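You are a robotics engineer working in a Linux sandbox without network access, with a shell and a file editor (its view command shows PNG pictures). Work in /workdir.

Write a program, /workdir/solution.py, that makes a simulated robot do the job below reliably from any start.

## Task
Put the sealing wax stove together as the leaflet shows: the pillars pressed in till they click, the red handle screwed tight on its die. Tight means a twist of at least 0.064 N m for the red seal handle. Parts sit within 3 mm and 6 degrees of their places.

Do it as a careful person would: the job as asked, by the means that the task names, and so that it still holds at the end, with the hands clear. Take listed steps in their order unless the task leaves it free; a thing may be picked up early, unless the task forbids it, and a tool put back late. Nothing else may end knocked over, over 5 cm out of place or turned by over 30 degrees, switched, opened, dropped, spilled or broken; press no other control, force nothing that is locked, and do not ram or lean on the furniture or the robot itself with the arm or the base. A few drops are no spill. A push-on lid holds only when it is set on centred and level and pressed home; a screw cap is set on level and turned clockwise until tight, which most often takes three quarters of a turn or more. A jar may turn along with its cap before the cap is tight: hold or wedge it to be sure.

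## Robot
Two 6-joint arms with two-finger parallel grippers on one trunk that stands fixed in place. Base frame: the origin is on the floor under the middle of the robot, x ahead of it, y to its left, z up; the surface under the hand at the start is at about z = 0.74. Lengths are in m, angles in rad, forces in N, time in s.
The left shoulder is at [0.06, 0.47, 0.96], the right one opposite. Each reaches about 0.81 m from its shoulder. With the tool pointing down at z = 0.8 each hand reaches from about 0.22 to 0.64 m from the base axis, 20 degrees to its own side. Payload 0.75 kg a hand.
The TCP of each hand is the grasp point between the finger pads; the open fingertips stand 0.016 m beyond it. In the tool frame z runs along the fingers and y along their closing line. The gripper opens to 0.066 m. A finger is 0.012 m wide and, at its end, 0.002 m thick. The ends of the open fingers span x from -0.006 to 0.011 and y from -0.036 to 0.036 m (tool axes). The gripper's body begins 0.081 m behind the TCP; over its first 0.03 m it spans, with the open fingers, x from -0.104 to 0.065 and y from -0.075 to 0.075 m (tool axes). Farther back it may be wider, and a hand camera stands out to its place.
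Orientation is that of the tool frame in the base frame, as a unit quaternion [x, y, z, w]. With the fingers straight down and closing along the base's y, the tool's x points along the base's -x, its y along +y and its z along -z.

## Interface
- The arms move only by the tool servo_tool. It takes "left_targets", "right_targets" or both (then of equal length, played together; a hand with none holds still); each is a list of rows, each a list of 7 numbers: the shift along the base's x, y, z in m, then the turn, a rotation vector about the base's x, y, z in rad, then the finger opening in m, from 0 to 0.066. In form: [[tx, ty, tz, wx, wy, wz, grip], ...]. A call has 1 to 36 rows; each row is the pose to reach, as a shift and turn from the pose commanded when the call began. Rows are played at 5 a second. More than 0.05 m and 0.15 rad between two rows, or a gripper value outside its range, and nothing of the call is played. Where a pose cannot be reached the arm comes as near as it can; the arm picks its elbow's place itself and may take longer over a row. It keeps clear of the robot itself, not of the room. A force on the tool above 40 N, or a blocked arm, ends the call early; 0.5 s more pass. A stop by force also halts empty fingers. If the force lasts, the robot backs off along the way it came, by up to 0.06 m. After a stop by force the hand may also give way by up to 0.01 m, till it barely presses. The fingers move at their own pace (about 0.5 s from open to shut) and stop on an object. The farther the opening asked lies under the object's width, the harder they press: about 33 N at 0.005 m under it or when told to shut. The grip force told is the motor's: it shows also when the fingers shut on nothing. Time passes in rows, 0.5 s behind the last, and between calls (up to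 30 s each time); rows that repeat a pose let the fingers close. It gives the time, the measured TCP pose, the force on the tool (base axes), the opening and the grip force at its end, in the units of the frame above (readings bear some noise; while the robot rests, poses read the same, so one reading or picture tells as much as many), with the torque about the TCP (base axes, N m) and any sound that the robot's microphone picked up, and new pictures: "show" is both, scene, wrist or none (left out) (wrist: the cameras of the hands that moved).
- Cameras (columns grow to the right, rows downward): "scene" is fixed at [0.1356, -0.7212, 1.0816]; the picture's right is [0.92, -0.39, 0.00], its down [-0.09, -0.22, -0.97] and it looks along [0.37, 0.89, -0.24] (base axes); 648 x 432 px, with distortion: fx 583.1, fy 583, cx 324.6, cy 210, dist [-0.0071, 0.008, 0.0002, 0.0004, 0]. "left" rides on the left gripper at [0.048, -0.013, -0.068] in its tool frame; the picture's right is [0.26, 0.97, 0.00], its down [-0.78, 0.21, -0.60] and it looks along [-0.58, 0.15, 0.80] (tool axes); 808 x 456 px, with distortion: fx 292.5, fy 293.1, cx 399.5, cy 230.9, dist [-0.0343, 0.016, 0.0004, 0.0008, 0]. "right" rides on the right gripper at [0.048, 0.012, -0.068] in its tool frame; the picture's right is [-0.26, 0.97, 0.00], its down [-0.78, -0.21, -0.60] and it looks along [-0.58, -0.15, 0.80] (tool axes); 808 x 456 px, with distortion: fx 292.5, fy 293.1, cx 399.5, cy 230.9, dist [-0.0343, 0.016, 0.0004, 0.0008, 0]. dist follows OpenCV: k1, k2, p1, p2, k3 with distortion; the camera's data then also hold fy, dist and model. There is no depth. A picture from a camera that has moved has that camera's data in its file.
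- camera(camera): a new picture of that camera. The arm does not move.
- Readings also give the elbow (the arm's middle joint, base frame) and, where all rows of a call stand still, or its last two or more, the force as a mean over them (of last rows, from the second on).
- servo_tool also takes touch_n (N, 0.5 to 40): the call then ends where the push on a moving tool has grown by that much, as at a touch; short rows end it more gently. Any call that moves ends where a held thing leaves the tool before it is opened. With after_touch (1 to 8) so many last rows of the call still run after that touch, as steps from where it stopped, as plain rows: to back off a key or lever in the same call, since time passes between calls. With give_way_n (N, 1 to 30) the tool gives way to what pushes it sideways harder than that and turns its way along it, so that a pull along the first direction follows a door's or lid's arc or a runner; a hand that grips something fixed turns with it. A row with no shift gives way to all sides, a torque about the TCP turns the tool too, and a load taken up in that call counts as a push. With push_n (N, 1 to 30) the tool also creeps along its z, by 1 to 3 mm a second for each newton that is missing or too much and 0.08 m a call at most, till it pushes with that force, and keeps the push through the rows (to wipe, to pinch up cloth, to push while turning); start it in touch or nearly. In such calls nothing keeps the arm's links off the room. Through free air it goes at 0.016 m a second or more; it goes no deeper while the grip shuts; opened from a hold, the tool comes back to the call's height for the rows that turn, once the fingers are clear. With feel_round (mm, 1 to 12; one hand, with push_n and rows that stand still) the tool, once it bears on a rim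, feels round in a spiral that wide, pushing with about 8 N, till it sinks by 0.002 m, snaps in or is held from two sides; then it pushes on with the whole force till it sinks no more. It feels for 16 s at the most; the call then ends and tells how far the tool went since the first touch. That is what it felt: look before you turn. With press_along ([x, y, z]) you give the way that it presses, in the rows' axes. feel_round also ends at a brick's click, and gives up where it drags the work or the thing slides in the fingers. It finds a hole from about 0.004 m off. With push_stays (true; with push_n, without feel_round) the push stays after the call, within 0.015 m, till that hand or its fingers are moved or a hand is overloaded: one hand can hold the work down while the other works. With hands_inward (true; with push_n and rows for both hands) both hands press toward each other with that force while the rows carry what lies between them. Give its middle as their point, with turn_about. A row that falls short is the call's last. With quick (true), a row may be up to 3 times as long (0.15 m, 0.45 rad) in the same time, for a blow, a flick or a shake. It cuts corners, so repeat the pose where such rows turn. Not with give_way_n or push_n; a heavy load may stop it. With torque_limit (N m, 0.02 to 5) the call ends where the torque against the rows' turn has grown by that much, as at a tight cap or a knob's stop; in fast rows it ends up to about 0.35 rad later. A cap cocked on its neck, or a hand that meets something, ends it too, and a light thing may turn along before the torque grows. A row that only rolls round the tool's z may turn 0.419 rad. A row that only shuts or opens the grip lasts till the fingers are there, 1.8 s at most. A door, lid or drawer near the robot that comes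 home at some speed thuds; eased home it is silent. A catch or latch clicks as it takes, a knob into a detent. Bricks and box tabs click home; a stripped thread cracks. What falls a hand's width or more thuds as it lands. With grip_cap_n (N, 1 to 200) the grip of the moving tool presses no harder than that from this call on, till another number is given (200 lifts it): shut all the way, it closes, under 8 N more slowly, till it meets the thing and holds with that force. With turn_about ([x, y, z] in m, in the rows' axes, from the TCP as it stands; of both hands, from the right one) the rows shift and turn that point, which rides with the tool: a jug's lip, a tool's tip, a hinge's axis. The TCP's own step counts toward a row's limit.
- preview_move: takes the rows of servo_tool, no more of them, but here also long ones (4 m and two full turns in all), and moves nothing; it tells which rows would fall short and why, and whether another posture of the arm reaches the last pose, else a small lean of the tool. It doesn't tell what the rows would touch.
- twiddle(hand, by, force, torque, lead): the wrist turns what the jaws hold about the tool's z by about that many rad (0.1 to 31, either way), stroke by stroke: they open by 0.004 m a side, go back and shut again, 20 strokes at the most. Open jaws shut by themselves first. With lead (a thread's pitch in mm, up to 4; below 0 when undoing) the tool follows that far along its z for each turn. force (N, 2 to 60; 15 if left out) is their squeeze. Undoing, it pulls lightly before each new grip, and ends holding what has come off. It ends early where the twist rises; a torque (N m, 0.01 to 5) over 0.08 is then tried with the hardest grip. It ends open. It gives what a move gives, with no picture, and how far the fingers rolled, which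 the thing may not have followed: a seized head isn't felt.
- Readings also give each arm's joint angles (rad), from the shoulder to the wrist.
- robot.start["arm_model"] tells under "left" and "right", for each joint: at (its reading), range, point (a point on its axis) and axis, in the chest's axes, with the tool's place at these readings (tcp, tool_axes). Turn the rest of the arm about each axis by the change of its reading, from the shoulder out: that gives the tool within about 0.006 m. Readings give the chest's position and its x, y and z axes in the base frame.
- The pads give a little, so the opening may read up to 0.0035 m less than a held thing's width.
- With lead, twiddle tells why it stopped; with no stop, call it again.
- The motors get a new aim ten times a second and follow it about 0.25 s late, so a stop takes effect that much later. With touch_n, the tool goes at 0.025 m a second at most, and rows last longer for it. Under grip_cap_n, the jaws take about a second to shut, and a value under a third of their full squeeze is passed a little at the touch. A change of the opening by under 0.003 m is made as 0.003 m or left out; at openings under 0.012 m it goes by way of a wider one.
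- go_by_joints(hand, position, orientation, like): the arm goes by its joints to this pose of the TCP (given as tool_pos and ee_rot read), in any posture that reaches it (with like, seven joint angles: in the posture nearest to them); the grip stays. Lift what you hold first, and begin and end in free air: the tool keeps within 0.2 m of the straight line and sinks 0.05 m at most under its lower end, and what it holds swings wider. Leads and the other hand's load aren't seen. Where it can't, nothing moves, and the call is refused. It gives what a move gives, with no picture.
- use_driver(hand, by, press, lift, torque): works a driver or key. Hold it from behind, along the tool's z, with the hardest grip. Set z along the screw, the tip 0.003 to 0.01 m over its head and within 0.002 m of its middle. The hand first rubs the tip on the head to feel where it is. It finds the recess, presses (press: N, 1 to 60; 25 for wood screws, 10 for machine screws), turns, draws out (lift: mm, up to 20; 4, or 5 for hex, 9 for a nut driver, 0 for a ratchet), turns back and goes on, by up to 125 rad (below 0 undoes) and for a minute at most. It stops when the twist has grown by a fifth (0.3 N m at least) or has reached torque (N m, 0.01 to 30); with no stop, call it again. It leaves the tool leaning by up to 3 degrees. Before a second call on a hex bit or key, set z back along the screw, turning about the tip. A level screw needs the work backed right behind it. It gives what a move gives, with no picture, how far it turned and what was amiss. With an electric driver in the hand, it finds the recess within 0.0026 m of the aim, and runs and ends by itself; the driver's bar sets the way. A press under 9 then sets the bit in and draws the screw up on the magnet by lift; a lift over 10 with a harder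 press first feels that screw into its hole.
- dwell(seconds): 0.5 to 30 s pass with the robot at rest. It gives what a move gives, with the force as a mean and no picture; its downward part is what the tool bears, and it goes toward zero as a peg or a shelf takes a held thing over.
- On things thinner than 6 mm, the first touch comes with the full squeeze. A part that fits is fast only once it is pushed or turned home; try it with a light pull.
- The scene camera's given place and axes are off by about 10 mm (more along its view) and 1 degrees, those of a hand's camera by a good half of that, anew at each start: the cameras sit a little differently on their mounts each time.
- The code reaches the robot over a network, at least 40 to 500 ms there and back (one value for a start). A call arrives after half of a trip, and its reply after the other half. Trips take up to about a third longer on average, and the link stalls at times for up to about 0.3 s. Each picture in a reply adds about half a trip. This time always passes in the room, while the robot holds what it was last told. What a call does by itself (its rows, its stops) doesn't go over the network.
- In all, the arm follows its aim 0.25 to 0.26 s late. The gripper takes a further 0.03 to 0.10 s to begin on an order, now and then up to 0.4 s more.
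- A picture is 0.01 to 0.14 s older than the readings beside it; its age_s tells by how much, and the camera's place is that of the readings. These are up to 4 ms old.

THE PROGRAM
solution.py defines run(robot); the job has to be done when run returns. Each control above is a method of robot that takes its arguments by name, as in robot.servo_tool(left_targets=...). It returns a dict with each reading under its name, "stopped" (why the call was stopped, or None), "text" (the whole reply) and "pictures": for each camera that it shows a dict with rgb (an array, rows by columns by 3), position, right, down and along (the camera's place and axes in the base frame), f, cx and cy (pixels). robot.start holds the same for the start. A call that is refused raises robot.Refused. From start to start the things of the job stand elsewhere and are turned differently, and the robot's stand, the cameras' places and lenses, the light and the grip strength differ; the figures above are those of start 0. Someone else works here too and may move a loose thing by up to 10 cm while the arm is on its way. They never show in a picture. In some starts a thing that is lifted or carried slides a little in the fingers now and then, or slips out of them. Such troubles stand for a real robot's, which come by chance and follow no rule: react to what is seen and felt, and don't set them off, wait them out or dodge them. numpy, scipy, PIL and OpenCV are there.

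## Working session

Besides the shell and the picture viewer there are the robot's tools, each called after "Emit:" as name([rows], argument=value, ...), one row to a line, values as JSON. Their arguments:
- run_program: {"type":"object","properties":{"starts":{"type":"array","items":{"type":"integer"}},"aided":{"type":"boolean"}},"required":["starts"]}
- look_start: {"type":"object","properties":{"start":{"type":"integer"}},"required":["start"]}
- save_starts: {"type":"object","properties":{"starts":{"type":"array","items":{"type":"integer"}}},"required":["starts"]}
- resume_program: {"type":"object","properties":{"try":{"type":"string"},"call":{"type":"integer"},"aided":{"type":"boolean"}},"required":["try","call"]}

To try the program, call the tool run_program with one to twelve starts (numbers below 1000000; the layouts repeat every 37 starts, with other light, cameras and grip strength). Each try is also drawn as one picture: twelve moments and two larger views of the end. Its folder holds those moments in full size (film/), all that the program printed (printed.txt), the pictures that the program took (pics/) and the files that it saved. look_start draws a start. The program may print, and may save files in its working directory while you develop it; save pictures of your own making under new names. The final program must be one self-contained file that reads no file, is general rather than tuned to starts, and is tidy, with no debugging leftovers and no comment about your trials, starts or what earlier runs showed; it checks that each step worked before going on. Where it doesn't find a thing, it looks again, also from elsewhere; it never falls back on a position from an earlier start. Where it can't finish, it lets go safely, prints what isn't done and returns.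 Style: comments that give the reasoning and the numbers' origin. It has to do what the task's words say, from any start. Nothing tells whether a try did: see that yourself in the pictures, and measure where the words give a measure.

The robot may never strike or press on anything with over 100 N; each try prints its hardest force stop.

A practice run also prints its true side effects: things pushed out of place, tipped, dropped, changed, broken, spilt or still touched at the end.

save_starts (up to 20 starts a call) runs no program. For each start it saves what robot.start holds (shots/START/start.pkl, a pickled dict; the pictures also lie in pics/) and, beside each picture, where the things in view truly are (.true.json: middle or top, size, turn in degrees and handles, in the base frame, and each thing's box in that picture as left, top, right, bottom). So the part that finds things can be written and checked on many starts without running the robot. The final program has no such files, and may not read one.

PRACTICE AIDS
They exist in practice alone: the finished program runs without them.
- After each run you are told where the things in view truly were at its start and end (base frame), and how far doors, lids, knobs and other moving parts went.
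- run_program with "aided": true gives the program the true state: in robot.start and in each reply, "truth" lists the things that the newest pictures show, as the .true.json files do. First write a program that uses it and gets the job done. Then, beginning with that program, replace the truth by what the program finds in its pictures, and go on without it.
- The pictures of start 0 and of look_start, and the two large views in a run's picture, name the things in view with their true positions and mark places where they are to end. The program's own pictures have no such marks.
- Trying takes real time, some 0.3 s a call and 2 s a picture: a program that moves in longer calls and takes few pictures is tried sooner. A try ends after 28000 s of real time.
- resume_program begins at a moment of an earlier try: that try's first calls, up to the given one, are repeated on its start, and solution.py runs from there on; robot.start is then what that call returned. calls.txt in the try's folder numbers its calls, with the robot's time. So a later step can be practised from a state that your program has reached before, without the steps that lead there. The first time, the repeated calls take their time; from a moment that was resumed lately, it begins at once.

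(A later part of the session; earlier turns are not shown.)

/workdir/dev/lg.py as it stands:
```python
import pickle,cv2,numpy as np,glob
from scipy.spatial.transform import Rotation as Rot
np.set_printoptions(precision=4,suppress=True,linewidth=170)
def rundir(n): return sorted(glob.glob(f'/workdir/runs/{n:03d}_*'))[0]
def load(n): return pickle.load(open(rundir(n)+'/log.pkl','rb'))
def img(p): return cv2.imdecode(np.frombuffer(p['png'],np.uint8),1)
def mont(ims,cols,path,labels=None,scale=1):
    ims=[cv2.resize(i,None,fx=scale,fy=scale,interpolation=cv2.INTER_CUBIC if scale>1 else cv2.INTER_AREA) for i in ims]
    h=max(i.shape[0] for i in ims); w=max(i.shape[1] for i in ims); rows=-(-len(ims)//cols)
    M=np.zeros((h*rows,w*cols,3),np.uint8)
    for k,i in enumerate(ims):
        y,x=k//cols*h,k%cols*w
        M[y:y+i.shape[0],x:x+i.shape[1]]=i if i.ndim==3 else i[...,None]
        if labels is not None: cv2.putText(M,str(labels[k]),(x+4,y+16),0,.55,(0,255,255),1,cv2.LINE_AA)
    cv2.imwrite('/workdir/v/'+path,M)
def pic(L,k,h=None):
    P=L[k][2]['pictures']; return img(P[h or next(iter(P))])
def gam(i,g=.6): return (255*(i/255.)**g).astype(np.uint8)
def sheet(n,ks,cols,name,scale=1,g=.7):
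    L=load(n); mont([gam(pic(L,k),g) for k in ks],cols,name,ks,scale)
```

```bash
cd /workdir; cat runs/009_start5/printed.txt runs/008_start5/printed.txt 2>/dev/null| cut -c1-200 | grep -v "^    \['stop" | sed -n '1,3p;16,120p' | cut -c1-170
```

```text
mount 0.9397555162140685 [ 46.18 -10.4  -62.43]
mount 0.9337381352458684 [ 46.43  14.3  -72.84]
real 1798641301.723962 /workdir/runs/008_start5 True [0.002, 1.0, 0.005, -0.005] [0.3502, 0.2283, 1.0511]
cmd [  2.88   0.75 -19.01   1.2    7.48   0.34] q [ 0.55 -0.29  2.35 -0.3  -2.06  0.69] p [ 0.   0.4 -0.5] [0.737, 0.838, 0.0, 1.103, -0.009, 0.775, -0.063] 18.2
cmd [  3.58   0.75 -19.01   1.2    9.48   0.34] q [ 0.94  4.49  1.77 -0.43  6.87 -0.4 ] p [-1.4  2.  -4. ] [0.737, 0.843, 0.0, 1.105, -0.009, 0.782, -0.058] 19.4
cmd [  4.28   0.75 -19.01   1.2   11.48   0.34] q [ 1.97  4.95  1.28 -0.47  6.74 -1.23] p [-0.9  2.4 -4.1] [0.735, 0.843, 0.0, 1.105, -0.009, 0.782, -0.058] 20.4
cmd [  4.98   0.75 -19.01   1.2   13.48   0.34] q [ 3.66  4.66  2.24 -0.88  5.9  -1.2 ] p [-0.3  3.2 -4.2] [0.733, 0.843, 0.0, 1.103, -0.009, 0.782, -0.058] 21.3
cmd [  5.68   0.75 -19.01   1.2   15.48   0.34] q [ 4.05  4.98  1.63 -1.11  6.19 -0.68] p [-0.1  3.3 -4.2] [0.733, 0.843, 0.0, 1.103, -0.009, 0.782, -0.058] 22.3
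cmd [  6.38   0.75 -19.01   1.2   17.48   0.34] q [ 6.49  6.05 -0.68 -0.44  8.21  3.28] p [ 1.1  4.4 -4.2] [0.731, 0.843, 0.0, 1.103, -0.014, 0.782, -0.058] 23.4
cmd [  7.08   0.75 -19.01   1.2   19.48   0.34] q [ 5.91  8.05 -3.11  3.26 13.64  0.68] p [ 0.8  4.9 -5. ] [0.731, 0.846, 0.0, 1.1, -0.016, 0.789, -0.058] 24.4
cmd [  7.78   0.75 -19.01   1.2   21.48   0.34] q [ 6.71  7.74 -2.15  2.82 12.98  1.7 ] p [ 1.   5.3 -5.1] [0.731, 0.846, 0.0, 1.1, -0.014, 0.791, -0.061] 25.3
cmd [  7.08   0.75 -19.01   1.2   19.48   0.34] q [ 7.43  8.67 -3.92  1.16 16.18  4.47] p [ 1.   5.6 -5.3] [0.731, 0.846, 0.0, 1.098, -0.014, 0.792, -0.061] 26.3
cmd [  6.38   0.75 -19.01   1.2   17.48   0.34] q [ 7.42  9.22 -4.98  1.16 16.7   4.46] p [ 1.1  5.5 -5.3] [0.731, 0.846, 0.0, 1.098, -0.014, 0.792, -0.061] 27.2
cmd [  5.68   0.75 -19.01   1.2   15.48   0.34] q [  7.09  10.87 -10.71   1.29  20.77   4.1 ] p [ 1.5  4.9 -4.6] [0.731, 0.848, 0.0, 1.093, -0.014, 0.796, -0.061] 28.2
cmd [  4.98   0.75 -19.01   1.2   13.48   0.34] q [  6.82  11.64 -13.13   3.57  18.22   1.48] p [ 2.4  4.3 -4. ] [0.731, 0.848, 0.0, 1.091, -0.014, 0.792, -0.061] 29.1
cmd [  4.28   0.75 -19.01   1.2   11.48   0.34] q [  6.7   11.65 -12.44   3.65  17.52   1.3 ] p [ 2.3  4.3 -4.2] [0.731, 0.85, 0.0, 1.093, -0.014, 0.792, -0.061] 30.1
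cmd [  3.58   0.75 -19.01   1.2    9.48   0.34] q [  6.46  11.31 -11.44   2.12  14.36   1.89] p [ 2.3  3.8 -4.1] [0.731, 0.85, 0.0, 1.091, -0.014, 0.791, -0.059] 31.0
cmd [  2.88   0.75 -19.01   1.2    7.48   0.34] q [  5.8   11.86 -11.25   3.42  11.79   0.49] p [ 2.4  3.4 -4.3] [0.731, 0.85, 0.0, 1.091, -0.014, 0.787, -0.061] 32.0
cmd [  2.18   0.75 -19.01   1.2    5.48   0.34] q [  5.71  11.53 -10.09   0.89  10.3    1.79] p [ 2.1  3.1 -4.4] [0.731, 0.85, 0.0, 1.091, -0.014, 0.787, -0.059] 32.9
cmd [  1.48   0.75 -19.01   1.2    3.48   0.34] q [  4.01  11.92 -10.13   1.86   9.98  -0.45] p [ 1.5  2.4 -4.6] [0.733, 0.85, 0.0, 1.091, -0.014, 0.787, -0.058] 33.9
cmd [  0.78   0.75 -19.01   1.2    1.48   0.34] q [  3.88  12.18 -10.64   1.93  10.22  -0.63] p [ 1.5  2.3 -4.6] [0.733, 0.85, 0.0, 1.091, -0.014, 0.787, -0.058] 34.9
cmd [  0.08   0.75 -19.01   1.2   -0.52   0.34] q [  2.23  15.13 -18.17   2.8   14.82  -2.7 ] p [ 1.6  1.  -4.1] [0.735, 0.852, 0.0, 1.087, -0.014, 0.787, -0.056] 35.9
cmd [ -0.62   0.75 -19.01   1.2   -2.52   0.34] q [  1.98  14.59 -16.58   3.89  11.94  -3.58] p [ 1.7  0.9 -4.1] [0.735, 0.853, 0.0, 1.086, -0.014, 0.787, -0.056] 36.9
cmd [ -2.6  -16.83  -2.44  -2.7  -14.45   3.92] q [ 0.96  1.73 -0.93 -3.17 -8.05  3.46] p [ 1.2 -0.9 -0.1] [0.735, 0.853, 0.0, 1.087, -0.014, 0.777, -0.056] 37.9
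cmd [ -2.6  -19.83  -2.44  -2.7  -14.45   3.92] q [ 0.32  1.53 -0.19 -2.78 -8.58  2.6 ] p [ 0.9 -1.1 -0.2] [0.737, 0.853, 0.0, 1.087, -0.014, 0.777, -0.056] 38.8
cmd [ -2.6  -22.83  -2.44  -2.7  -14.45   3.92] q [-0.06  1.02 -0.08 -3.5  -6.33  2.64] p [ 0.4 -1.1 -0.1] [0.737, 0.853, 0.0, 1.087, -0.014, 0.78, -0.056] 39.8
cmd [ -2.6  -25.83  -2.44  -2.7  -14.45   3.92] q [-0.33  0.73  0.3  -2.41 -8.26  1.75] p [ 0.6 -1.3  0.1] [0.737, 0.853, 0.0, 1.087, -0.014, 0.778, -0.056] 40.8
cmd [ -2.6  -28.83  -2.44  -2.7  -14.45   3.92] q [-0.62  0.19 -2.21 -0.61 -2.7   0.51] p [ 0.5 -1.1  0.9] [0.737, 0.853, 0.0, 1.084, -0.012, 0.785, -0.056] 41.8
cmd [ -2.6  -31.83  -2.44  -2.7  -14.45   3.92] q [-0.6  -0.18 -0.72 -3.4  -8.98  0.15] p [ 0.8 -1.9  1.1] [0.737, 0.852, 0.0, 1.084, -0.01, 0.78, -0.056] 42.8
cmd [ -2.6  -34.83  -2.44  -2.7  -14.45   3.92] q [-0.34 -0.35 -1.28 -4.5  -6.4   1.05] p [ 0.6 -1.7  1.2] [0.737, 0.852, 0.0, 1.084, -0.01, 0.782, -0.056] 43.8
cmd [ -2.6  -37.83  -2.44  -2.7  -14.45   3.92] q [-0.5  -0.63 -2.39  1.18 -5.39 -0.39] p [ 1.2 -1.3  1.7] [0.737, 0.852, 0.0, 1.084, -0.017, 0.782, -0.052] 44.8
cmd [ -2.6  -40.83  -2.44  -2.7  -14.45   3.92] q [ -0.55  -0.69  -1.46  -7.83 -10.39  11.81] p [ 0.8 -2.7  1.8] [0.737, 0.852, 0.0, 1.086, -0.007, 0.777, -0.066] 45.8
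cmd [ -2.6  -43.83  -2.44  -2.7  -14.45   3.92] q [-0.55 -0.99 -1.59 -7.83 -9.96 11.82] p [ 0.8 -2.7  2. ] [0.737, 0.852, 0.0, 1.086, -0.007, 0.777, -0.066] 46.8
cmd [ -2.6  -46.83  -2.44  -2.7  -14.45   3.92] q [  0.13  -2.72  -1.25 -10.87  -9.22  14.2 ] p [ 0.8 -2.7  2.9] [0.737, 0.848, 0.0, 1.086, -0.007, 0.777, -0.066] 47.8
cmd [ -2.6  -49.83  -2.44  -2.7  -14.45   3.92] q [-0.56 -9.33  2.06 -4.19 -8.54 12.48] p [ 1.  -2.2  5.8] [0.737, 0.843, 0.0, 1.091, -0.01, 0.777, -0.066] 48.7
cmd [ -2.6  -52.83  -2.44  -2.7  -14.45   3.92] q [-0.56 -9.78  1.85 -4.19 -7.88 12.49] p [ 1.  -2.2  6.1] [0.737, 0.841, 0.0, 1.091, -0.012, 0.777, -0.066] 49.7
cmd [ -2.6  -55.83  -2.44  -2.7  -14.45   3.92] q [  0.08 -11.47   3.3   -5.41  -6.29   4.68] p [ 0.8 -1.7  6.5] [0.737, 0.841, 0.0, 1.091, -0.012, 0.78, -0.058] 50.6
cmd [ -2.68 -44.36  -7.74   2.72  -8.16  -0.76] q [-0.63 -3.77 -2.26  4.75 -3.57 -2.47] p [ 1.5 -1.   3.5] [0.737, 0.836, 0.0, 1.091, -0.016, 0.773, -0.056] 51.6
cmd [ -2.68 -44.36  -9.74   2.72  -8.16  -0.76] q [-0.69 -5.98 -1.56  5.49 -4.3  -2.14] p [ 1.7 -1.1  4.7] [0.737, 0.834, 0.0, 1.091, -0.016, 0.773, -0.056] 52.6
cmd [ -2.68 -44.36 -11.74   2.72  -8.16  -0.76] q [-0.57 -6.71 -4.37  3.68 -3.25 -0.99] p [ 2.1 -1.7  6.1] [0.737, 0.834, 0.0, 1.086, -0.016, 0.777, -0.056] 53.6
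cmd [ -2.68 -44.36 -13.74   2.72  -8.16  -0.76] q [-0.87 -6.02 -6.52  1.81 -2.61 -2.12] p [ 2.1 -2.3  6.4] [0.737, 0.834, 0.0, 1.086, -0.012, 0.777, -0.056] 54.6
cmd [ -2.68 -44.36 -15.74   2.72  -8.16  -0.76] q [-1.13 -7.64 -6.51  3.83 -4.66 -3.51] p [ 2.6 -2.6  7.6] [0.737, 0.833, 0.0, 1.084, -0.012, 0.775, -0.058] 55.6
cmd [ -2.68 -44.36 -17.74   2.72  -8.16  -0.76] q [-0.45 -8.46 -5.81  0.78 -5.21 -1.15] p [ 2.6 -2.6  7.9] [0.737, 0.833, 0.0, 1.082, -0.012, 0.777, -0.058] 56.5
cmd [ -2.68 -44.36 -19.74   2.72  -8.16  -0.76] q [ -0.92  -8.31 -14.37   1.91   1.36  -2.17] p [ 3.4 -3.5 10.4] [0.737, 0.833, 0.0, 1.075, -0.012, 0.784, -0.058] 57.5
cmd [ -2.68 -44.36 -21.74   2.72  -8.16  -0.76] q [ -0.56  -8.58 -15.58   5.2    1.66  -3.6 ] p [ 4.1 -3.2 11. ] [0.737, 0.833, 0.0, 1.075, -0.017, 0.782, -0.054] 58.4
cmd [ -2.68 -44.36 -23.74   2.72  -8.16  -0.76] q [ -0.63  -9.76 -14.37   5.95  -0.62  -3.29] p [ 4.3 -3.3 11.5] [0.737, 0.831, 0.0, 1.075, -0.017, 0.782, -0.054] 59.4
cmd [ -2.68 -44.36 -25.74   2.72  -8.16  -0.76] q [ -1.   -10.61 -14.45   4.5   -2.18  -2.88] p [ 4.3 -3.9 12.2] [0.737, 0.831, 0.0, 1.073, -0.014, 0.782, -0.054] 60.4
cmd [ -2.68 -44.36 -27.74   2.72  -8.16  -0.76] q [ -1.28  -9.27 -21.32   5.42   3.62  -6.28] p [ 4.8 -4.4 13.4] [0.737, 0.831, 0.0, 1.072, -0.014, 0.782, -0.054] 61.4
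cmd [ -2.68 -44.36 -29.74   2.72  -8.16  -0.76] q [ -0.81 -11.86 -21.6    3.4   -2.58  -3.95] p [ 5.9 -5.4 15.7] [0.737, 0.831, 0.0, 1.065, -0.014, 0.782, -0.054] 62.3
cmd [ -2.68 -44.36 -31.74   2.72  -8.16  -0.76] q [ -1.   -11.16 -24.97  -4.83  -5.88   7.64] p [ 6.1 -7.3 16.8] [0.737, 0.831, 0.0, 1.065, -0.005, 0.775, -0.065] 63.3
cmd [ -2.68 -44.36 -33.74   2.72  -8.16  -0.76] q [ -0.91 -13.3  -20.57  -6.22 -11.22   7.39] p [ 6.  -7.4 17. ] [0.737, 0.829, 0.0, 1.065, -0.003, 0.775, -0.066] 64.2
 60  t65.4 off [ 0.8  -1.09 -1.46 -0.03  0.22 -0.17] lag [ 0 12 -2 -9  6  9] F [-6.4  7.   2. ] g 0.0104 
 61  t66.5 off [ 2.34 -2.5   2.47 -0.41 -0.13 -0.22] lag [  2  12  -7 -11  10  12] F [ 2.  -1.9  3.7] g 0.0104 
 62 look left 552 0.77 innov [ 0.12  0.08 -0.22  0.02 -0.03  0.17] err [ 1.89  5.38 -3.86 -0.16  2.95  4.04]
      part 113 0.79 moved [-0.09  0.08 -0.02 -0.18 -0.07 -0.  ] foot [23.53 26.29 23.19] axis [-0.24  0.57] [('s pillar', array([24., 26., 53.]), 0, 68.0)]
 63 peck t69.0 off [0. 0. 0. 0. 0. 0.] lag [ 2  5  3 -6  4  5] F [0.9 0.4 7.4] g 0.0104 
         foot off [ 2.93 -2.27 -0.05] axis [-0.49  0.55] []
 64 look left 522 0.77 innov [-0.07 -0.08  0.21  0.   -0.04 -0.05] err [ 1.85  5.31 -3.68 -0.17  2.9   3.99]
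      part 112 0.79 moved [-0.03  0.05  0.15 -0.02  0.07 -0.01] foot [23.8  26.68 18.32] axis [-0.45  0.57] [('s pillar', array([24., 27., 48.]), 0, 68.0)]
 65 up t70.8 off [-0.  0.  0.  0.  0.  0.] lag [ 1 37 12 -3 -9  7] F [ 12.3 -11.7  -6.7] g 0.0104 
         foot off [ 2.71 -1.7   8.29] axis [-0.73  0.54] []
 66 peck t72.8 off [-0.  0.  0.  0.  0.  0.] lag [ 1  7  5 -2  8  4] F [-4.6  4.7  4.4] g 0.0104 
         foot off [ 0.96 -1.05 -2.8 ] axis [-0.11  0.18] []
 67 open t74.2 off [-0.  0.  0.  0.  0.  0.] lag [ 0 25 14 -5  1  1] F [ 0.33 -1.08 -1.79] g 0.0223 
 68  t76.0 off [ 2.01 -2.35  2.69 -0.62 -0.26 -0.14] lag [ 1 41  1 -8  0  6] F [ 14.1 -12.6  -4.9] g 0.0223 
 69 look left 504 0.81 innov [ 0.01  0.13 -0.16  0.03  0.    0.01] err [ 1.78  5.3  -3.8  -0.15  2.94  3.95]
[]
 70  t77.6 off [ 1.84 -0.68  2.44 -0.13 -0.45 -0.24] lag [ 1 27  2 -1  2  8] F [ 4.9 -5.3 -1.7] g 0.0223 
 71 shut t79.0 off [ 1.74 -0.99  5.24 -0.27 -0.39 -0.06] lag [ 0 23 11 -1  4 -3] F [-5.65  5.12 -0.17] g 0.0047 
 72 press 8 t80.3 off [ 1.32 -1.11  2.94 -0.45 -0.17  0.04] lag [  2 -15 -11  -1 -11   6] F [-3.   3.2 11.5] g 0.0047 
 73 press 14 t81.8 off [ 1.12 -0.9   2.66 -0.3  -0.11  0.05] lag [  2 -28 -21   1 -21   4] F [ 7.6 -6.8 17.3] g 0.0047 
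 74 press 20 t83.1 off [-0.33  0.29 -0.76 -0.05  0.56  0.2 ] lag [  3 -37 -31  -3 -27   5] F [ 9.3 -7.1 20. ] g 0.0047 
 75 press 26 t84.5 off [-0.64  0.59 -1.05 -0.01  0.67  0.19] lag [  3 -52 -40  -3 -39   6] F [ 15.4 -12.8  25.2] g 0.0047 
 76 press 32 t85.8 off [-1.46  1.18 -1.42  0.09  0.87  0.06] lag [  4 -67 -47  -5 -50   9] F [10.1 -9.6 28.7] g 0.0047 
 77 relax t87.5 off [ 0.18  0.2  -0.69 -0.14  0.33  0.17] lag [ 3  9  3 -4 11  5] F [-5.3  5.3  7.5] g 0.0047 
 78 open t88.8 off [ 0.69 -0.82  0.68 -0.44  0.21  0.14] lag [ 0 23 10 -3  1  2] F [-5.38  4.59 -1.45] g 0.0196 
 79  t90.2 off [ 0.33  0.4   0.24 -0.34 -0.1   0.11] lag [ 3 36 24 -7 -8  4] F [ 3.9 -2.8 -6.7] g 0.0196 
 80 look left 493 0.76 innov [-0.2  -0.13  0.13 -0.    0.    0.07] err [ 1.5   5.09 -3.57 -0.16  2.92  3.99]
[(array([-80., 210.,  33.]), 0), (array([-80., 270.,  33.]), 0), (array([21., 29., 40.]), 0), (array([-10., 270.,  33.]), 0), (array([ 0., -0., 37.]), 0)]
 81 swing t91.9 off [ 2.18 -0.91  1.23 -0.32 -0.33  0.3 ] lag [ 0 37  2  4  1 -8] F [ 12.4 -10.5  -1.7] g 0.0196 
 82  t94.5 off [ 0.57 -0.29  1.69 -0.12 -0.34  0.23] lag [ -2  -1   7   6   2 -10] F [ 1.4 -0.5  4.4] g 0.0297 
 83 look left 754 0.68 innov [ 0.41 -0.27  0.32 -0.07 -0.02  0.04] err [ 1.81  4.06 -3.51 -0.55  2.75  4.14]
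 84  t96.7 off [ 1.7  -0.88  0.24 -0.21 -0.34  0.05] lag [ 0  4  3  2 -2 -4] F [ 2.  -0.1  4.8] g 0.0297 
 85  t97.9 off [ 0.01  0.37 -0.5   0.16  0.03  0.12] lag [  0  29   5  12   1 -14] F [ 5.8 -3.1 -7.6] g 0.0297 
 86 shut t99.2 off [ 0.25  0.14 -0.2   0.28 -0.03  0.11] lag [ -1  15   8  12   3 -13] F [-0.44  0.84  0.04] g 0.0103 
 87  t100.6 off [ 0.63 -0.02 -0.38  0.38  0.07  0.27] lag [ -3  30   7  25   7 -29] F [ 0.  -0.8 -9. ] g 0.0103 
 88  t102.2 off [ 1.86 -2.08  1.54 -0.01 -0.03  0.26] lag [ -4  31   5   8   9 -14] F [ 0.3 -1.2 -8.1] g 0.0103 
 89  t104.8 off [ 0.19 -0.54  0.6  -0.15 -0.23 -0.23] lag [ 1  5 10  2 -2  0] F [ 0.  -0.4  4.3] g 0.0103 
 90 look left 622 0.74 innov [-0.07  0.35 -0.04  0.    0.07  0.18] err [ 1.51  5.12 -3.67 -0.31  2.91  4.17]
      part 112 0.80 moved [-0.91  0.71  0.15  0.14 -0.37  0.01] foot [20.54 71.51 38.69] axis [-0.53  0.01] [('s pillar', array([21., 71., 68.]), 0, 91.0)]
 91  t106.5 off [-0.93  0.53 -1.22  0.46  0.03 -0.01] lag [ -3   7  15  15   6 -15] F [-10.6   8.2   3.4] g 0.0103 
 92  t107.7 off [ 0.   -0.47 -0.47  0.27 -0.16 -0.06] lag [ -3   8   5  14   4 -14] F [-3.9  3.2  2.9] g 0.0103 
 93 look left 473 0.73 innov [-0.11  0.05  0.01 -0.01  0.04  0.02] err [ 1.4   5.19 -3.65 -0.28  2.92  4.2 ]
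      part 113 0.77 moved [-0.05  0.03  0.04 -0.06  0.03  0.  ] foot [20.9  70.74 20.58] axis [-0.09 -0.2 ] [('s pillar', array([22., 70., 50.]), 0, 91.0)]
 94 peck t109.8 off [-0.  0.  0.  0.  0.  0.] lag [-3 -1  7  1  5 -3] F [-2.7  2.8  7.6] g 0.0104 
         foot off [ 0.13 -2.35 -0.01] axis [-0.27  0.34] []
 95 look left 460 0.75 innov [ 0.   -0.11  0.11 -0.01 -0.02 -0.05] err [ 1.41  5.02 -3.59 -0.31  2.95  4.11]
      part 113 0.74 moved [ 0.07 -0.08  0.03  0.21  0.13  0.01] foot [21.13 68.58 18.15] axis [-0.16  0.14] [('s pillar', array([22., 68., 48.]), 0, 91.0)]
 96 up t111.5 off [0. 0. 0. 0. 0. 0.] lag [-3 41  4  4  0 -6] F [ 9.9 -7.3 -6.6] g 0.0104 
         foot off [ 0.81 -1.7   4.85] axis [-0.28  0.1 ] []
 97 peck t113.3 off [-0.  0.  0.  0.  0.  0.] lag [-3  0  5  3  5 -5] F [-2.1  1.8  8.7] g 0.0104 
         foot off [ 0.55 -2.47  0.11] axis [-0.33  0.35] []
 98 up t114.5 off [ 0. -0.  0.  0.  0.  0.] lag [-2 43 10 -3 -1  3] F [ 4.7 -4.1 -7.4] g 0.0104 
         foot off [-0.17 -1.41  2.58] axis [-0.04  0.1 ] []
 99 peck t116.3 off [0. 0. 0. 0. 0. 0.] lag [-2 -1  7 -6  1  9] F [-2.7  3.2  8.2] g 0.0104 
         foot off [ 0.81 -2.76  0.18] axis [-0.42  0.47] []
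100 up t117.5 off [ 0. -0.  0.  0.  0.  0.] lag [-3 41 13  5 -5 -7] F [ 5.5 -3.4 -7.1] g 0.0104 
         foot off [ 0.22 -1.69  3.54] axis [-0.28  0.1 ] []
```

```bash
cd /workdir; grep -n "heard" runs/008_start5/printed.txt | cut -c1-200; sed -n '126,134p' runs/008_start5/printed.txt | cut -c1-200; cd dev; python - <<'EOF'
from lg import *
L=pickle.load(open('/workdir/runs/008_start5/log.pkl','rb'))
print(L[112][2]['text'])
ks=[k for k in range(60,len(L)) if L[k][0]=='camera']; print(ks)
mont([gam(pic(L,k),.7)[100:456,150:650] for k in (69,80,105,116)],2,'a.png',(69,80,105,116))
EOF
```

```text
83:    ['stopped', 'text', 'time', 'heard', 'truth', 'pictures'] ['time: 80.3', 'heard: snap']
101 peck t119.2 off [-0.  0.  0.  0.  0.  0.] lag [-2  0  6  0  1 -3] F [-3.3  1.8  8.9] g 0.0104 
         foot off [ 0.79 -2.88  0.08] axis [-0.39  0.49] []
102 up t120.4 off [0. 0. 0. 0. 0. 0.] lag [-2 43 12 -1 -4  2] F [ 2.5 -2.1 -7.7] g 0.0104 
         foot off [-0.25 -1.42  2.48] axis [-0.06  0.1 ] []
103 open t121.8 off [0. 0. 0. 0. 0. 0.] lag [-1 24  7  2  4 -9] F [-3.29  2.57 -1.81] g 0.0225 
104  t123.4 off [ 1.82 -3.51  1.26 -0.16 -0.47 -0.19] lag [ -4  45  -6  10  -1 -11] F [11.6 -9.8 -5.1] g 0.0225 
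105 look left 562 0.71 innov [ 0.12 -0.41  0.11 -0.02 -0.07 -0.13] err [ 1.5   4.53 -3.46 -0.35  2.89  3.93]
[]
106  t125.0 off [ 0.78 -3.68  3.99 -0.42 -0.18 -0.37] lag [-3 42 -5 -2  8  2] F [ 13.2 -10.6  -4.2] g 0.0225 
time: 133.3
left_tool_pos: [0.5233, 0.0967, 0.8321]
left_ee_rot: [0.362, 0.91, -0.059, 0.193]
left_contact_force: [-0.1, -0.7, 2.8]
left_torque: [0.26, 0.16, -0.04]
left_grip_width: 0.005
left_finger_force: 0.2
left_joint angles: [0.679, 0.731, 0.0, 1.278, -0.002, 0.726, -0.079]
left_elbow: [0.2512, 0.3161, 1.143]
right_tool_pos: [0.3008, -0.2495, 0.9521]
right_ee_rot: [-0.362, 0.928, 0.033, 0.085]
right_contact_force: [0.5, -0.8, 0.2]
right_torque: [0.02, -0.02, -0.02]
right_grip_width: 0.0661
right_finger_force: 0.0
right_joint angles: [0.742, -0.15, 0.0, 2.121, 0.0, 0.988, -0.002]
right_elbow: [0.0699, -0.46, 1.2661]
left joints allow a turn about the tool's z of: [2.967, -3.142]
chest position: [-0.0001, 0.0002, 0.9599]
chest axes: [[1.0, 0.0, 0.0], [0.0, 1.0, 0.0], [0.0, 0.0, 1.0]]
stops so far: 1, the hardest at 45 N
stopped in row 3 (left hand): the force on the tool passed its limit at 45 N (the readings are from after the stop); the commanded pose is now the measured one
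[62, 64, 69, 80, 83, 90, 93, 95, 105, 116]
```

View /workdir/v/a.png

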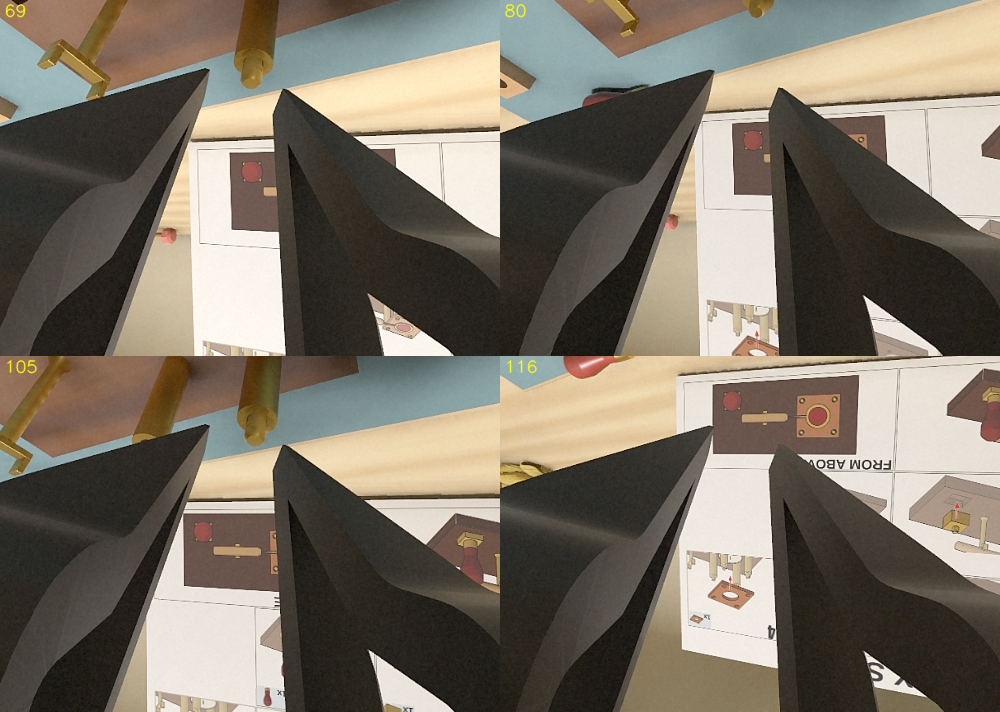

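```bash
cd /workdir/dev; python - <<'EOF'
from lg import *
for d in ('008_start5','008_start2','007_start2'):
    L=pickle.load(open(f'/workdir/runs/{d}/log.pkl','rb'))
    print(d,[(k,l[2]['heard']) for k,l in enumerate(L) if 'heard' in l[2]])
    for k,l in enumerate(L):
        if l[2].get('stopped'): print(k,l[2]['stopped'])
L=pickle.load(open('/workdir/runs/008_start5/log.pkl','rb'))
for k in list(range(67,81))+list(range(102,117)):
    o=L[k][2]; print(k,L[k][0],o.get('left_tool_pos'),o.get('left_grip_width'),o.get('left_finger_force'),o.get('left_torque'),[(t['centre'],t['tilt']) for t in o.get('truth') or [] if 'pillar' in t['name'] and t['centre'][0]>.51])
print(L[105][2]['truth'])
EOF
ls /workdir/runs/008_start5/film; cat /workdir/runs/008_start5/calls.txt | tail -15 | cut -c1-200
```

```text
008_start5 [(72, 'snap')]
112 stopped in row 3 (left hand): the force on the tool passed its limit at 45 N (the readings are from after the stop); the commanded pose is now the measured one
008_start2 [(71, 'snap')]
73 stopped in row 3 (left hand): the force on the tool passed its limit at 40 N (the readings are from after the stop); the commanded pose is now the measured one
007_start2 []
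67 servo_tool [0.5279, 0.0497, 0.803] 0.0223 0.1 [0.28, 0.17, -0.01] [([0.526, 0.059, 0.788], 0)]
68 servo_tool [0.5263, 0.0515, 0.8366] 0.0223 0.0 [-0.12, -0.25, -0.04] [([0.526, 0.059, 0.788], 0)]
69 camera None None None None [([0.526, 0.059, 0.788], 0)]
70 servo_tool [0.5261, 0.053, 0.8355] 0.0223 0.0 [-0.17, -0.04, 0.02] [([0.526, 0.059, 0.788], 0)]
71 servo_tool [0.526, 0.0527, 0.8363] 0.0047 32.7 [-0.16, -0.27, -0.04] [([0.526, 0.059, 0.789], 1)]
72 servo_tool [0.5256, 0.0526, 0.834] 0.0047 32.9 [-0.2, -0.34, -0.01] [([0.526, 0.059, 0.787], 0)]
73 servo_tool [0.5254, 0.0528, 0.8337] 0.0047 32.7 [-0.02, -0.02, -0.01] [([0.526, 0.059, 0.787], 0)]
74 servo_tool [0.524, 0.054, 0.8302] 0.0047 32.6 [-0.13, -0.03, 0.0] [([0.526, 0.059, 0.787], 0)]
75 servo_tool [0.5237, 0.0543, 0.8299] 0.0047 33.0 [-0.15, -0.34, 0.04] [([0.525, 0.06, 0.787], 0)]
76 servo_tool [0.5229, 0.0549, 0.8295] 0.0047 33.0 [-0.33, -0.39, -0.02] [([0.525, 0.06, 0.787], 0)]
77 servo_tool [0.5245, 0.0539, 0.8303] 0.0047 33.3 [0.42, 0.31, -0.02] [([0.526, 0.059, 0.787], 0)]
78 servo_tool [0.525, 0.0529, 0.8317] 0.0196 0.0 [-0.14, -0.27, -0.01] [([0.526, 0.059, 0.787], 0)]
79 servo_tool [0.5247, 0.0542, 0.8712] 0.0196 0.0 [-0.28, -0.18, 0.0] [([0.526, 0.059, 0.787], 0)]
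80 camera None None None None [([0.526, 0.059, 0.787], 0)]
102 servo_tool [0.5272, 0.0924, 0.8076] 0.0104 32.7 [-0.24, -0.23, 0.05] [([0.526, 0.099, 0.797], 1), ([0.526, 0.059, 0.787], 0)]
103 servo_tool [0.5272, 0.0914, 0.8084] 0.0225 0.0 [-0.06, -0.26, -0.02] [([0.525, 0.102, 0.788], 0), ([0.526, 0.06, 0.787], 0)]
104 servo_tool [0.5265, 0.0926, 0.8351] 0.0225 0.0 [-0.26, -0.21, 0.0] [([0.526, 0.102, 0.788], 0), ([0.526, 0.06, 0.787], 0)]
105 camera None None None None [([0.526, 0.102, 0.788], 0), ([0.526, 0.06, 0.787], 0)]
106 servo_tool [0.5254, 0.0929, 0.8367] 0.0225 0.1 [0.09, 0.0, -0.03] [([0.526, 0.102, 0.788], 0), ([0.526, 0.06, 0.787], 0)]
107 servo_tool [0.5266, 0.0928, 0.8387] 0.0049 0.2 [-0.11, 0.02, 0.02] [([0.526, 0.102, 0.788], 0), ([0.526, 0.06, 0.787], 0)]
108 servo_tool [0.5246, 0.0954, 0.831] 0.005 0.0 [0.23, 0.13, -0.02] [([0.524, 0.104, 0.788], 7), ([0.526, 0.06, 0.787], 0)]
109 servo_tool [0.5248, 0.0963, 0.8306] 0.0049 0.0 [-0.1, 0.0, 0.02] [([0.524, 0.104, 0.788], 8), ([0.526, 0.06, 0.787], 0)]
110 servo_tool [0.5239, 0.097, 0.8305] 0.0049 0.1 [-0.16, -0.27, 0.0] [([0.523, 0.105, 0.788], 9), ([0.526, 0.06, 0.787], 0)]
111 servo_tool [0.5235, 0.0972, 0.8304] 0.0049 0.0 [-0.19, -0.15, 0.02] [([0.523, 0.105, 0.788], 10), ([0.526, 0.06, 0.787], 0)]
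112 servo_tool [0.5233, 0.0967, 0.8321] 0.005 0.2 [0.26, 0.16, -0.04] [([0.523, 0.104, 0.788], 8), ([0.525, 0.06, 0.787], 0)]
113 servo_tool [0.5462, 0.0787, 0.8662] 0.0049 0.1 [-0.13, -0.06, 0.04] [([0.525, 0.102, 0.788], 0), ([0.525, 0.06, 0.787], 0)]
114 servo_tool [0.5717, 0.0579, 0.9169] 0.02 0.0 [0.12, -0.02, 0.01] [([0.525, 0.102, 0.788], 0), ([0.525, 0.06, 0.787], 0)]
115 servo_tool [0.5521, 0.0729, 0.9299] 0.02 0.2 [-0.15, -0.27, -0.01] [([0.525, 0.102, 0.788], 0), ([0.525, 0.06, 0.787], 0)]
116 camera None None None None [([0.525, 0.102, 0.788], 0), ([0.525, 0.06, 0.787], 0)]
[{'name': 'tea light', 'centre': [0.301, 0.262, 0.757], 'size': [0.038, 0.038, 0.021], 'yaw': -122.0, 'tilt': 0, 'foot_top_z': [0.747, 0.768]}, {'name': 'copper hob plate', 'centre': [0.365, 0.14, 0.761], 'size': [0.056, 0.056, 0.005], 'yaw': -90.0, 'tilt': 0, 'foot_top_z': [0.759, 0.764]}, {'name': 'wax melting spoon', 'centre': [0.335, -0.137, 0.754], 'size': [0.122, 0.032, 0.022], 'yaw': -40.0, 'tilt': 6, 'foot_top_z': [0.736, 0.772]}, {'name': 'square brass seal die', 'centre': [0.393, -0.042, 0.76], 'size': [0.024, 0.024, 0.027], 'yaw': 50.0, 'tilt': 0, 'foot_top_z': [0.747, 0.774]}, {'name': 'brass pillar', 'centre': [0.526, 0.102, 0.788], 'size': [0.012, 0.012, 0.06], 'yaw': 78.0, 'tilt': 0, 'foot_top_z': [0.758, 0.818]}, {'name': 'brass pillar', 'centre': [0.425, 0.3, 0.78], 'size': [0.012, 0.012, 0.06], 'yaw': 90.0, 'tilt': 0, 'foot_top_z': [0.75, 0.81]}, {'name': 'brass pillar', 'centre': [0.526, 0.06, 0.787], 'size': [0.012, 0.012, 0.06], 'yaw': 64.0, 'tilt': 0, 'foot_top_z': [0.757, 0.817]}, {'name': 'brass pillar', 'centre': [0.495, 0.3, 0.78], 'size': [0.012, 0.012, 0.06], 'yaw': 90.0, 'tilt': 0, 'foot_top_z': [0.75, 0.81]}, {'name': 'red seal handle', 'centre': [0.6, -0.126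, 0.759], 'size': [0.028, 0.028, 0.068], 'yaw': 154.0, 'tilt': 82, 'foot_top_z': [0.737, 0.782]}, {'name': 'walnut stove base', 'centre': [0.505, 0.031, 0.784], 'size': [0.2, 0.1, 0.073], 'yaw': -90.0, 'tilt': 0, 'foot_top_z': [0.747, 0.82]}, {'name': 'wax project board', 'centre': [0.455, 0.05, 0.75], 'size': [0.68, 0.32, 0.021], 'yaw': -90.0, 'tilt': 0, 'foot_top_z': [0.74, 0.761]}, {'name': 'wax stove leaflet', 'centre': [0.793, 0.105, 0.873], 'size': [0.42, 0.193, 0.265], 'yaw': -102.0, 'tilt': 0, 'foot_top_z': [0.74, 1.005]}]
00_0s.png
01_14s.png
02_25s.png
03_37s.png
04_49s.png
05_60s.png
06_79s.png
07_90s.png
08_102s.png
09_115s.png
10_129s.png
11_140s.png
103 121.8 s servo_tool
104 123.4 s servo_tool
105 123.7 s camera
106 125.0 s servo_tool
107 126.4 s servo_tool
108 127.8 s servo_tool
109 129.1 s servo_tool
110 130.5 s servo_tool
111 131.8 s servo_tool
112 133.3 s servo_tool
113 134.9 s servo_tool
114 136.4 s servo_tool
115 138.0 s servo_tool
116 138.2 s camera
117 139.7 s go_by_joints
```

```bash
cd /workdir/dev; python - <<'EOF'
from lg import *
L=pickle.load(open('/workdir/runs/008_start5/log.pkl','rb'))
s=L[0][2]
print([k for k in s])
for h in('left','right'):
    m=s['arm_model'][h]
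    for k in m: print(h,k,np.round(np.array(m[k],float),3).tolist() if k!='note' and not isinstance(m[k],str) else m[k])
for k,l in enumerate(L):
    if l[0]=='go_by_joints': print(k,l[2]['time'],L[k-1][2].get('time'),l[2]['text'].split('\n')[-3:],l[2]['left_joint angles'],l[2]['right_joint angles'])
print(s['left_joint angles'],s['right_joint angles'])
EOF
ls /workdir/shots/3 /workdir/shots/3/pics
```

```text
['stopped', 'text', 'time', 'left_tool_pos', 'left_ee_rot', 'left_contact_force', 'left_torque', 'left_grip_width', 'left_finger_force', 'left_joint angles', 'left_elbow', 'right_tool_pos', 'right_ee_rot', 'right_contact_force', 'right_torque', 'right_grip_width', 'right_finger_force', 'right_joint angles', 'right_elbow', 'chest position', 'chest axes', 'truth', 'pictures', 'arm_model']
left at [0.695, 0.07, 0.0, 1.515, -0.001, 1.571, 0.691]
left range [[-3.054, 3.054], [-1.815, 1.222], [0.0, 0.0], [0.035, 3.107], [-3.054, 3.054], [-1.833, 2.199], [-3.054, 3.054]]
left point [[0.06, 0.47, -0.048], [0.06, 0.47, 0.0], [0.06, 0.47, 0.0], [0.122, 0.418, 0.295], [0.275, 0.29, 0.292], [0.352, 0.226, 0.291], [0.351, 0.227, 0.186]]
left axis [[0.0, 0.0, -1.0], [0.64, 0.768, 0.0], [0.0, 0.0, 0.0], [0.64, 0.768, 0.0], [-0.768, 0.64, 0.014], [0.64, 0.768, 0.001], [0.011, -0.01, 1.0]]
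left slides [0.0, 0.0, 0.0, 0.0, 0.0, 0.0, 0.0]
left tcp [0.35, 0.228, 0.091]
left tool_axes [[-1.0, 0.003, 0.01], [0.003, 1.0, 0.01], [-0.01, 0.01, -1.0]]
right at [1.069, 0.392, 0.0, 0.946, 0.0, 1.821, 1.064]
right range [[-3.054, 3.054], [-1.815, 1.222], [0.0, 0.0], [0.035, 3.107], [-3.054, 3.054], [-1.833, 2.199], [-3.054, 3.054]]
right point [[0.06, -0.47, -0.048], [0.06, -0.47, 0.0], [0.06, -0.47, 0.0], [0.142, -0.321, 0.254], [0.235, -0.151, 0.301], [0.282, -0.065, 0.324], [0.281, -0.067, 0.219]]
right axis [[0.0, 0.0, 1.0], [-0.877, 0.481, 0.0], [0.0, 0.0, 0.0], [-0.877, 0.481, 0.0], [0.468, 0.853, 0.231], [-0.877, 0.481, 0.0], [-0.008, -0.015, -1.0]]
right slides [0.0, 0.0, 0.0, 0.0, 0.0, 0.0, 0.0]
right tcp [0.28, -0.068, 0.124]
right tool_axes [[-1.0, -0.004, 0.008], [-0.005, 1.0, -0.015], [-0.008, -0.015, -1.0]]
1 2.9 0.0 ['right_elbow: [0.0733, -0.4583, 1.265]', 'chest position: [-0.0001, 0.0002, 0.9599]', 'chest axes: [[1.0, 0.0, 0.0], [0.0, 1.0, 0.0], [0.0, 0.0, 1.0]]'] [0.695, 0.07, 0.0, 1.515, 0.0, 1.571, 0.691] [0.744, -0.138, 0.0, 2.114, 0.0, 0.991, 0.0]
2 4.4 2.9 ['right_elbow: [0.0733, -0.4583, 1.265]', 'chest position: [-0.0001, 0.0002, 0.9599]', 'chest axes: [[1.0, 0.0, 0.0], [0.0, 1.0, 0.0], [0.0, 0.0, 1.0]]'] [0.646, 0.248, 0.0, 1.627, 0.0, 1.096, 0.002] [0.744, -0.138, 0.0, 2.115, 0.0, 0.991, 0.0]
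81 91.9 None ['right_elbow: [0.0709, -0.4601, 1.266]', 'chest position: [-0.0001, 0.0002, 0.9599]', 'chest axes: [[1.0, 0.0, 0.0], [0.0, 1.0, 0.0], [0.0, 0.0, 1.0]]'] [0.682, 0.567, 0.0, 1.333, 0.014, 0.815, -0.117] [0.742, -0.148, 0.0, 2.121, 0.0, 0.988, -0.002]
117 139.7 None ['chest position: [-0.0001, 0.0002, 0.9599]', 'chest axes: [[1.0, 0.0, 0.0], [0.0, 1.0, 0.0], [0.0, 0.0, 1.0]]', 'stops so far: 1, the hardest at 45 N'] [0.621, 0.483, 0.0, 1.478, 0.026, 0.756, -0.152] [0.742, -0.15, 0.0, 2.121, 0.0, 0.988, -0.002]
[0.695, 0.07, 0.0, 1.515, 0.0, 1.571, 0.691] [1.068, 0.393, 0.0, 0.946, 0.0, 1.82, 1.063]
/workdir/shots/3:
pics
start.pkl

/workdir/shots/3/pics:
000_left.json
000_left.png
000_left.true.json
000_right.json
000_right.png
000_right.true.json
000_scene.json
000_scene.png
000_scene.true.json
```

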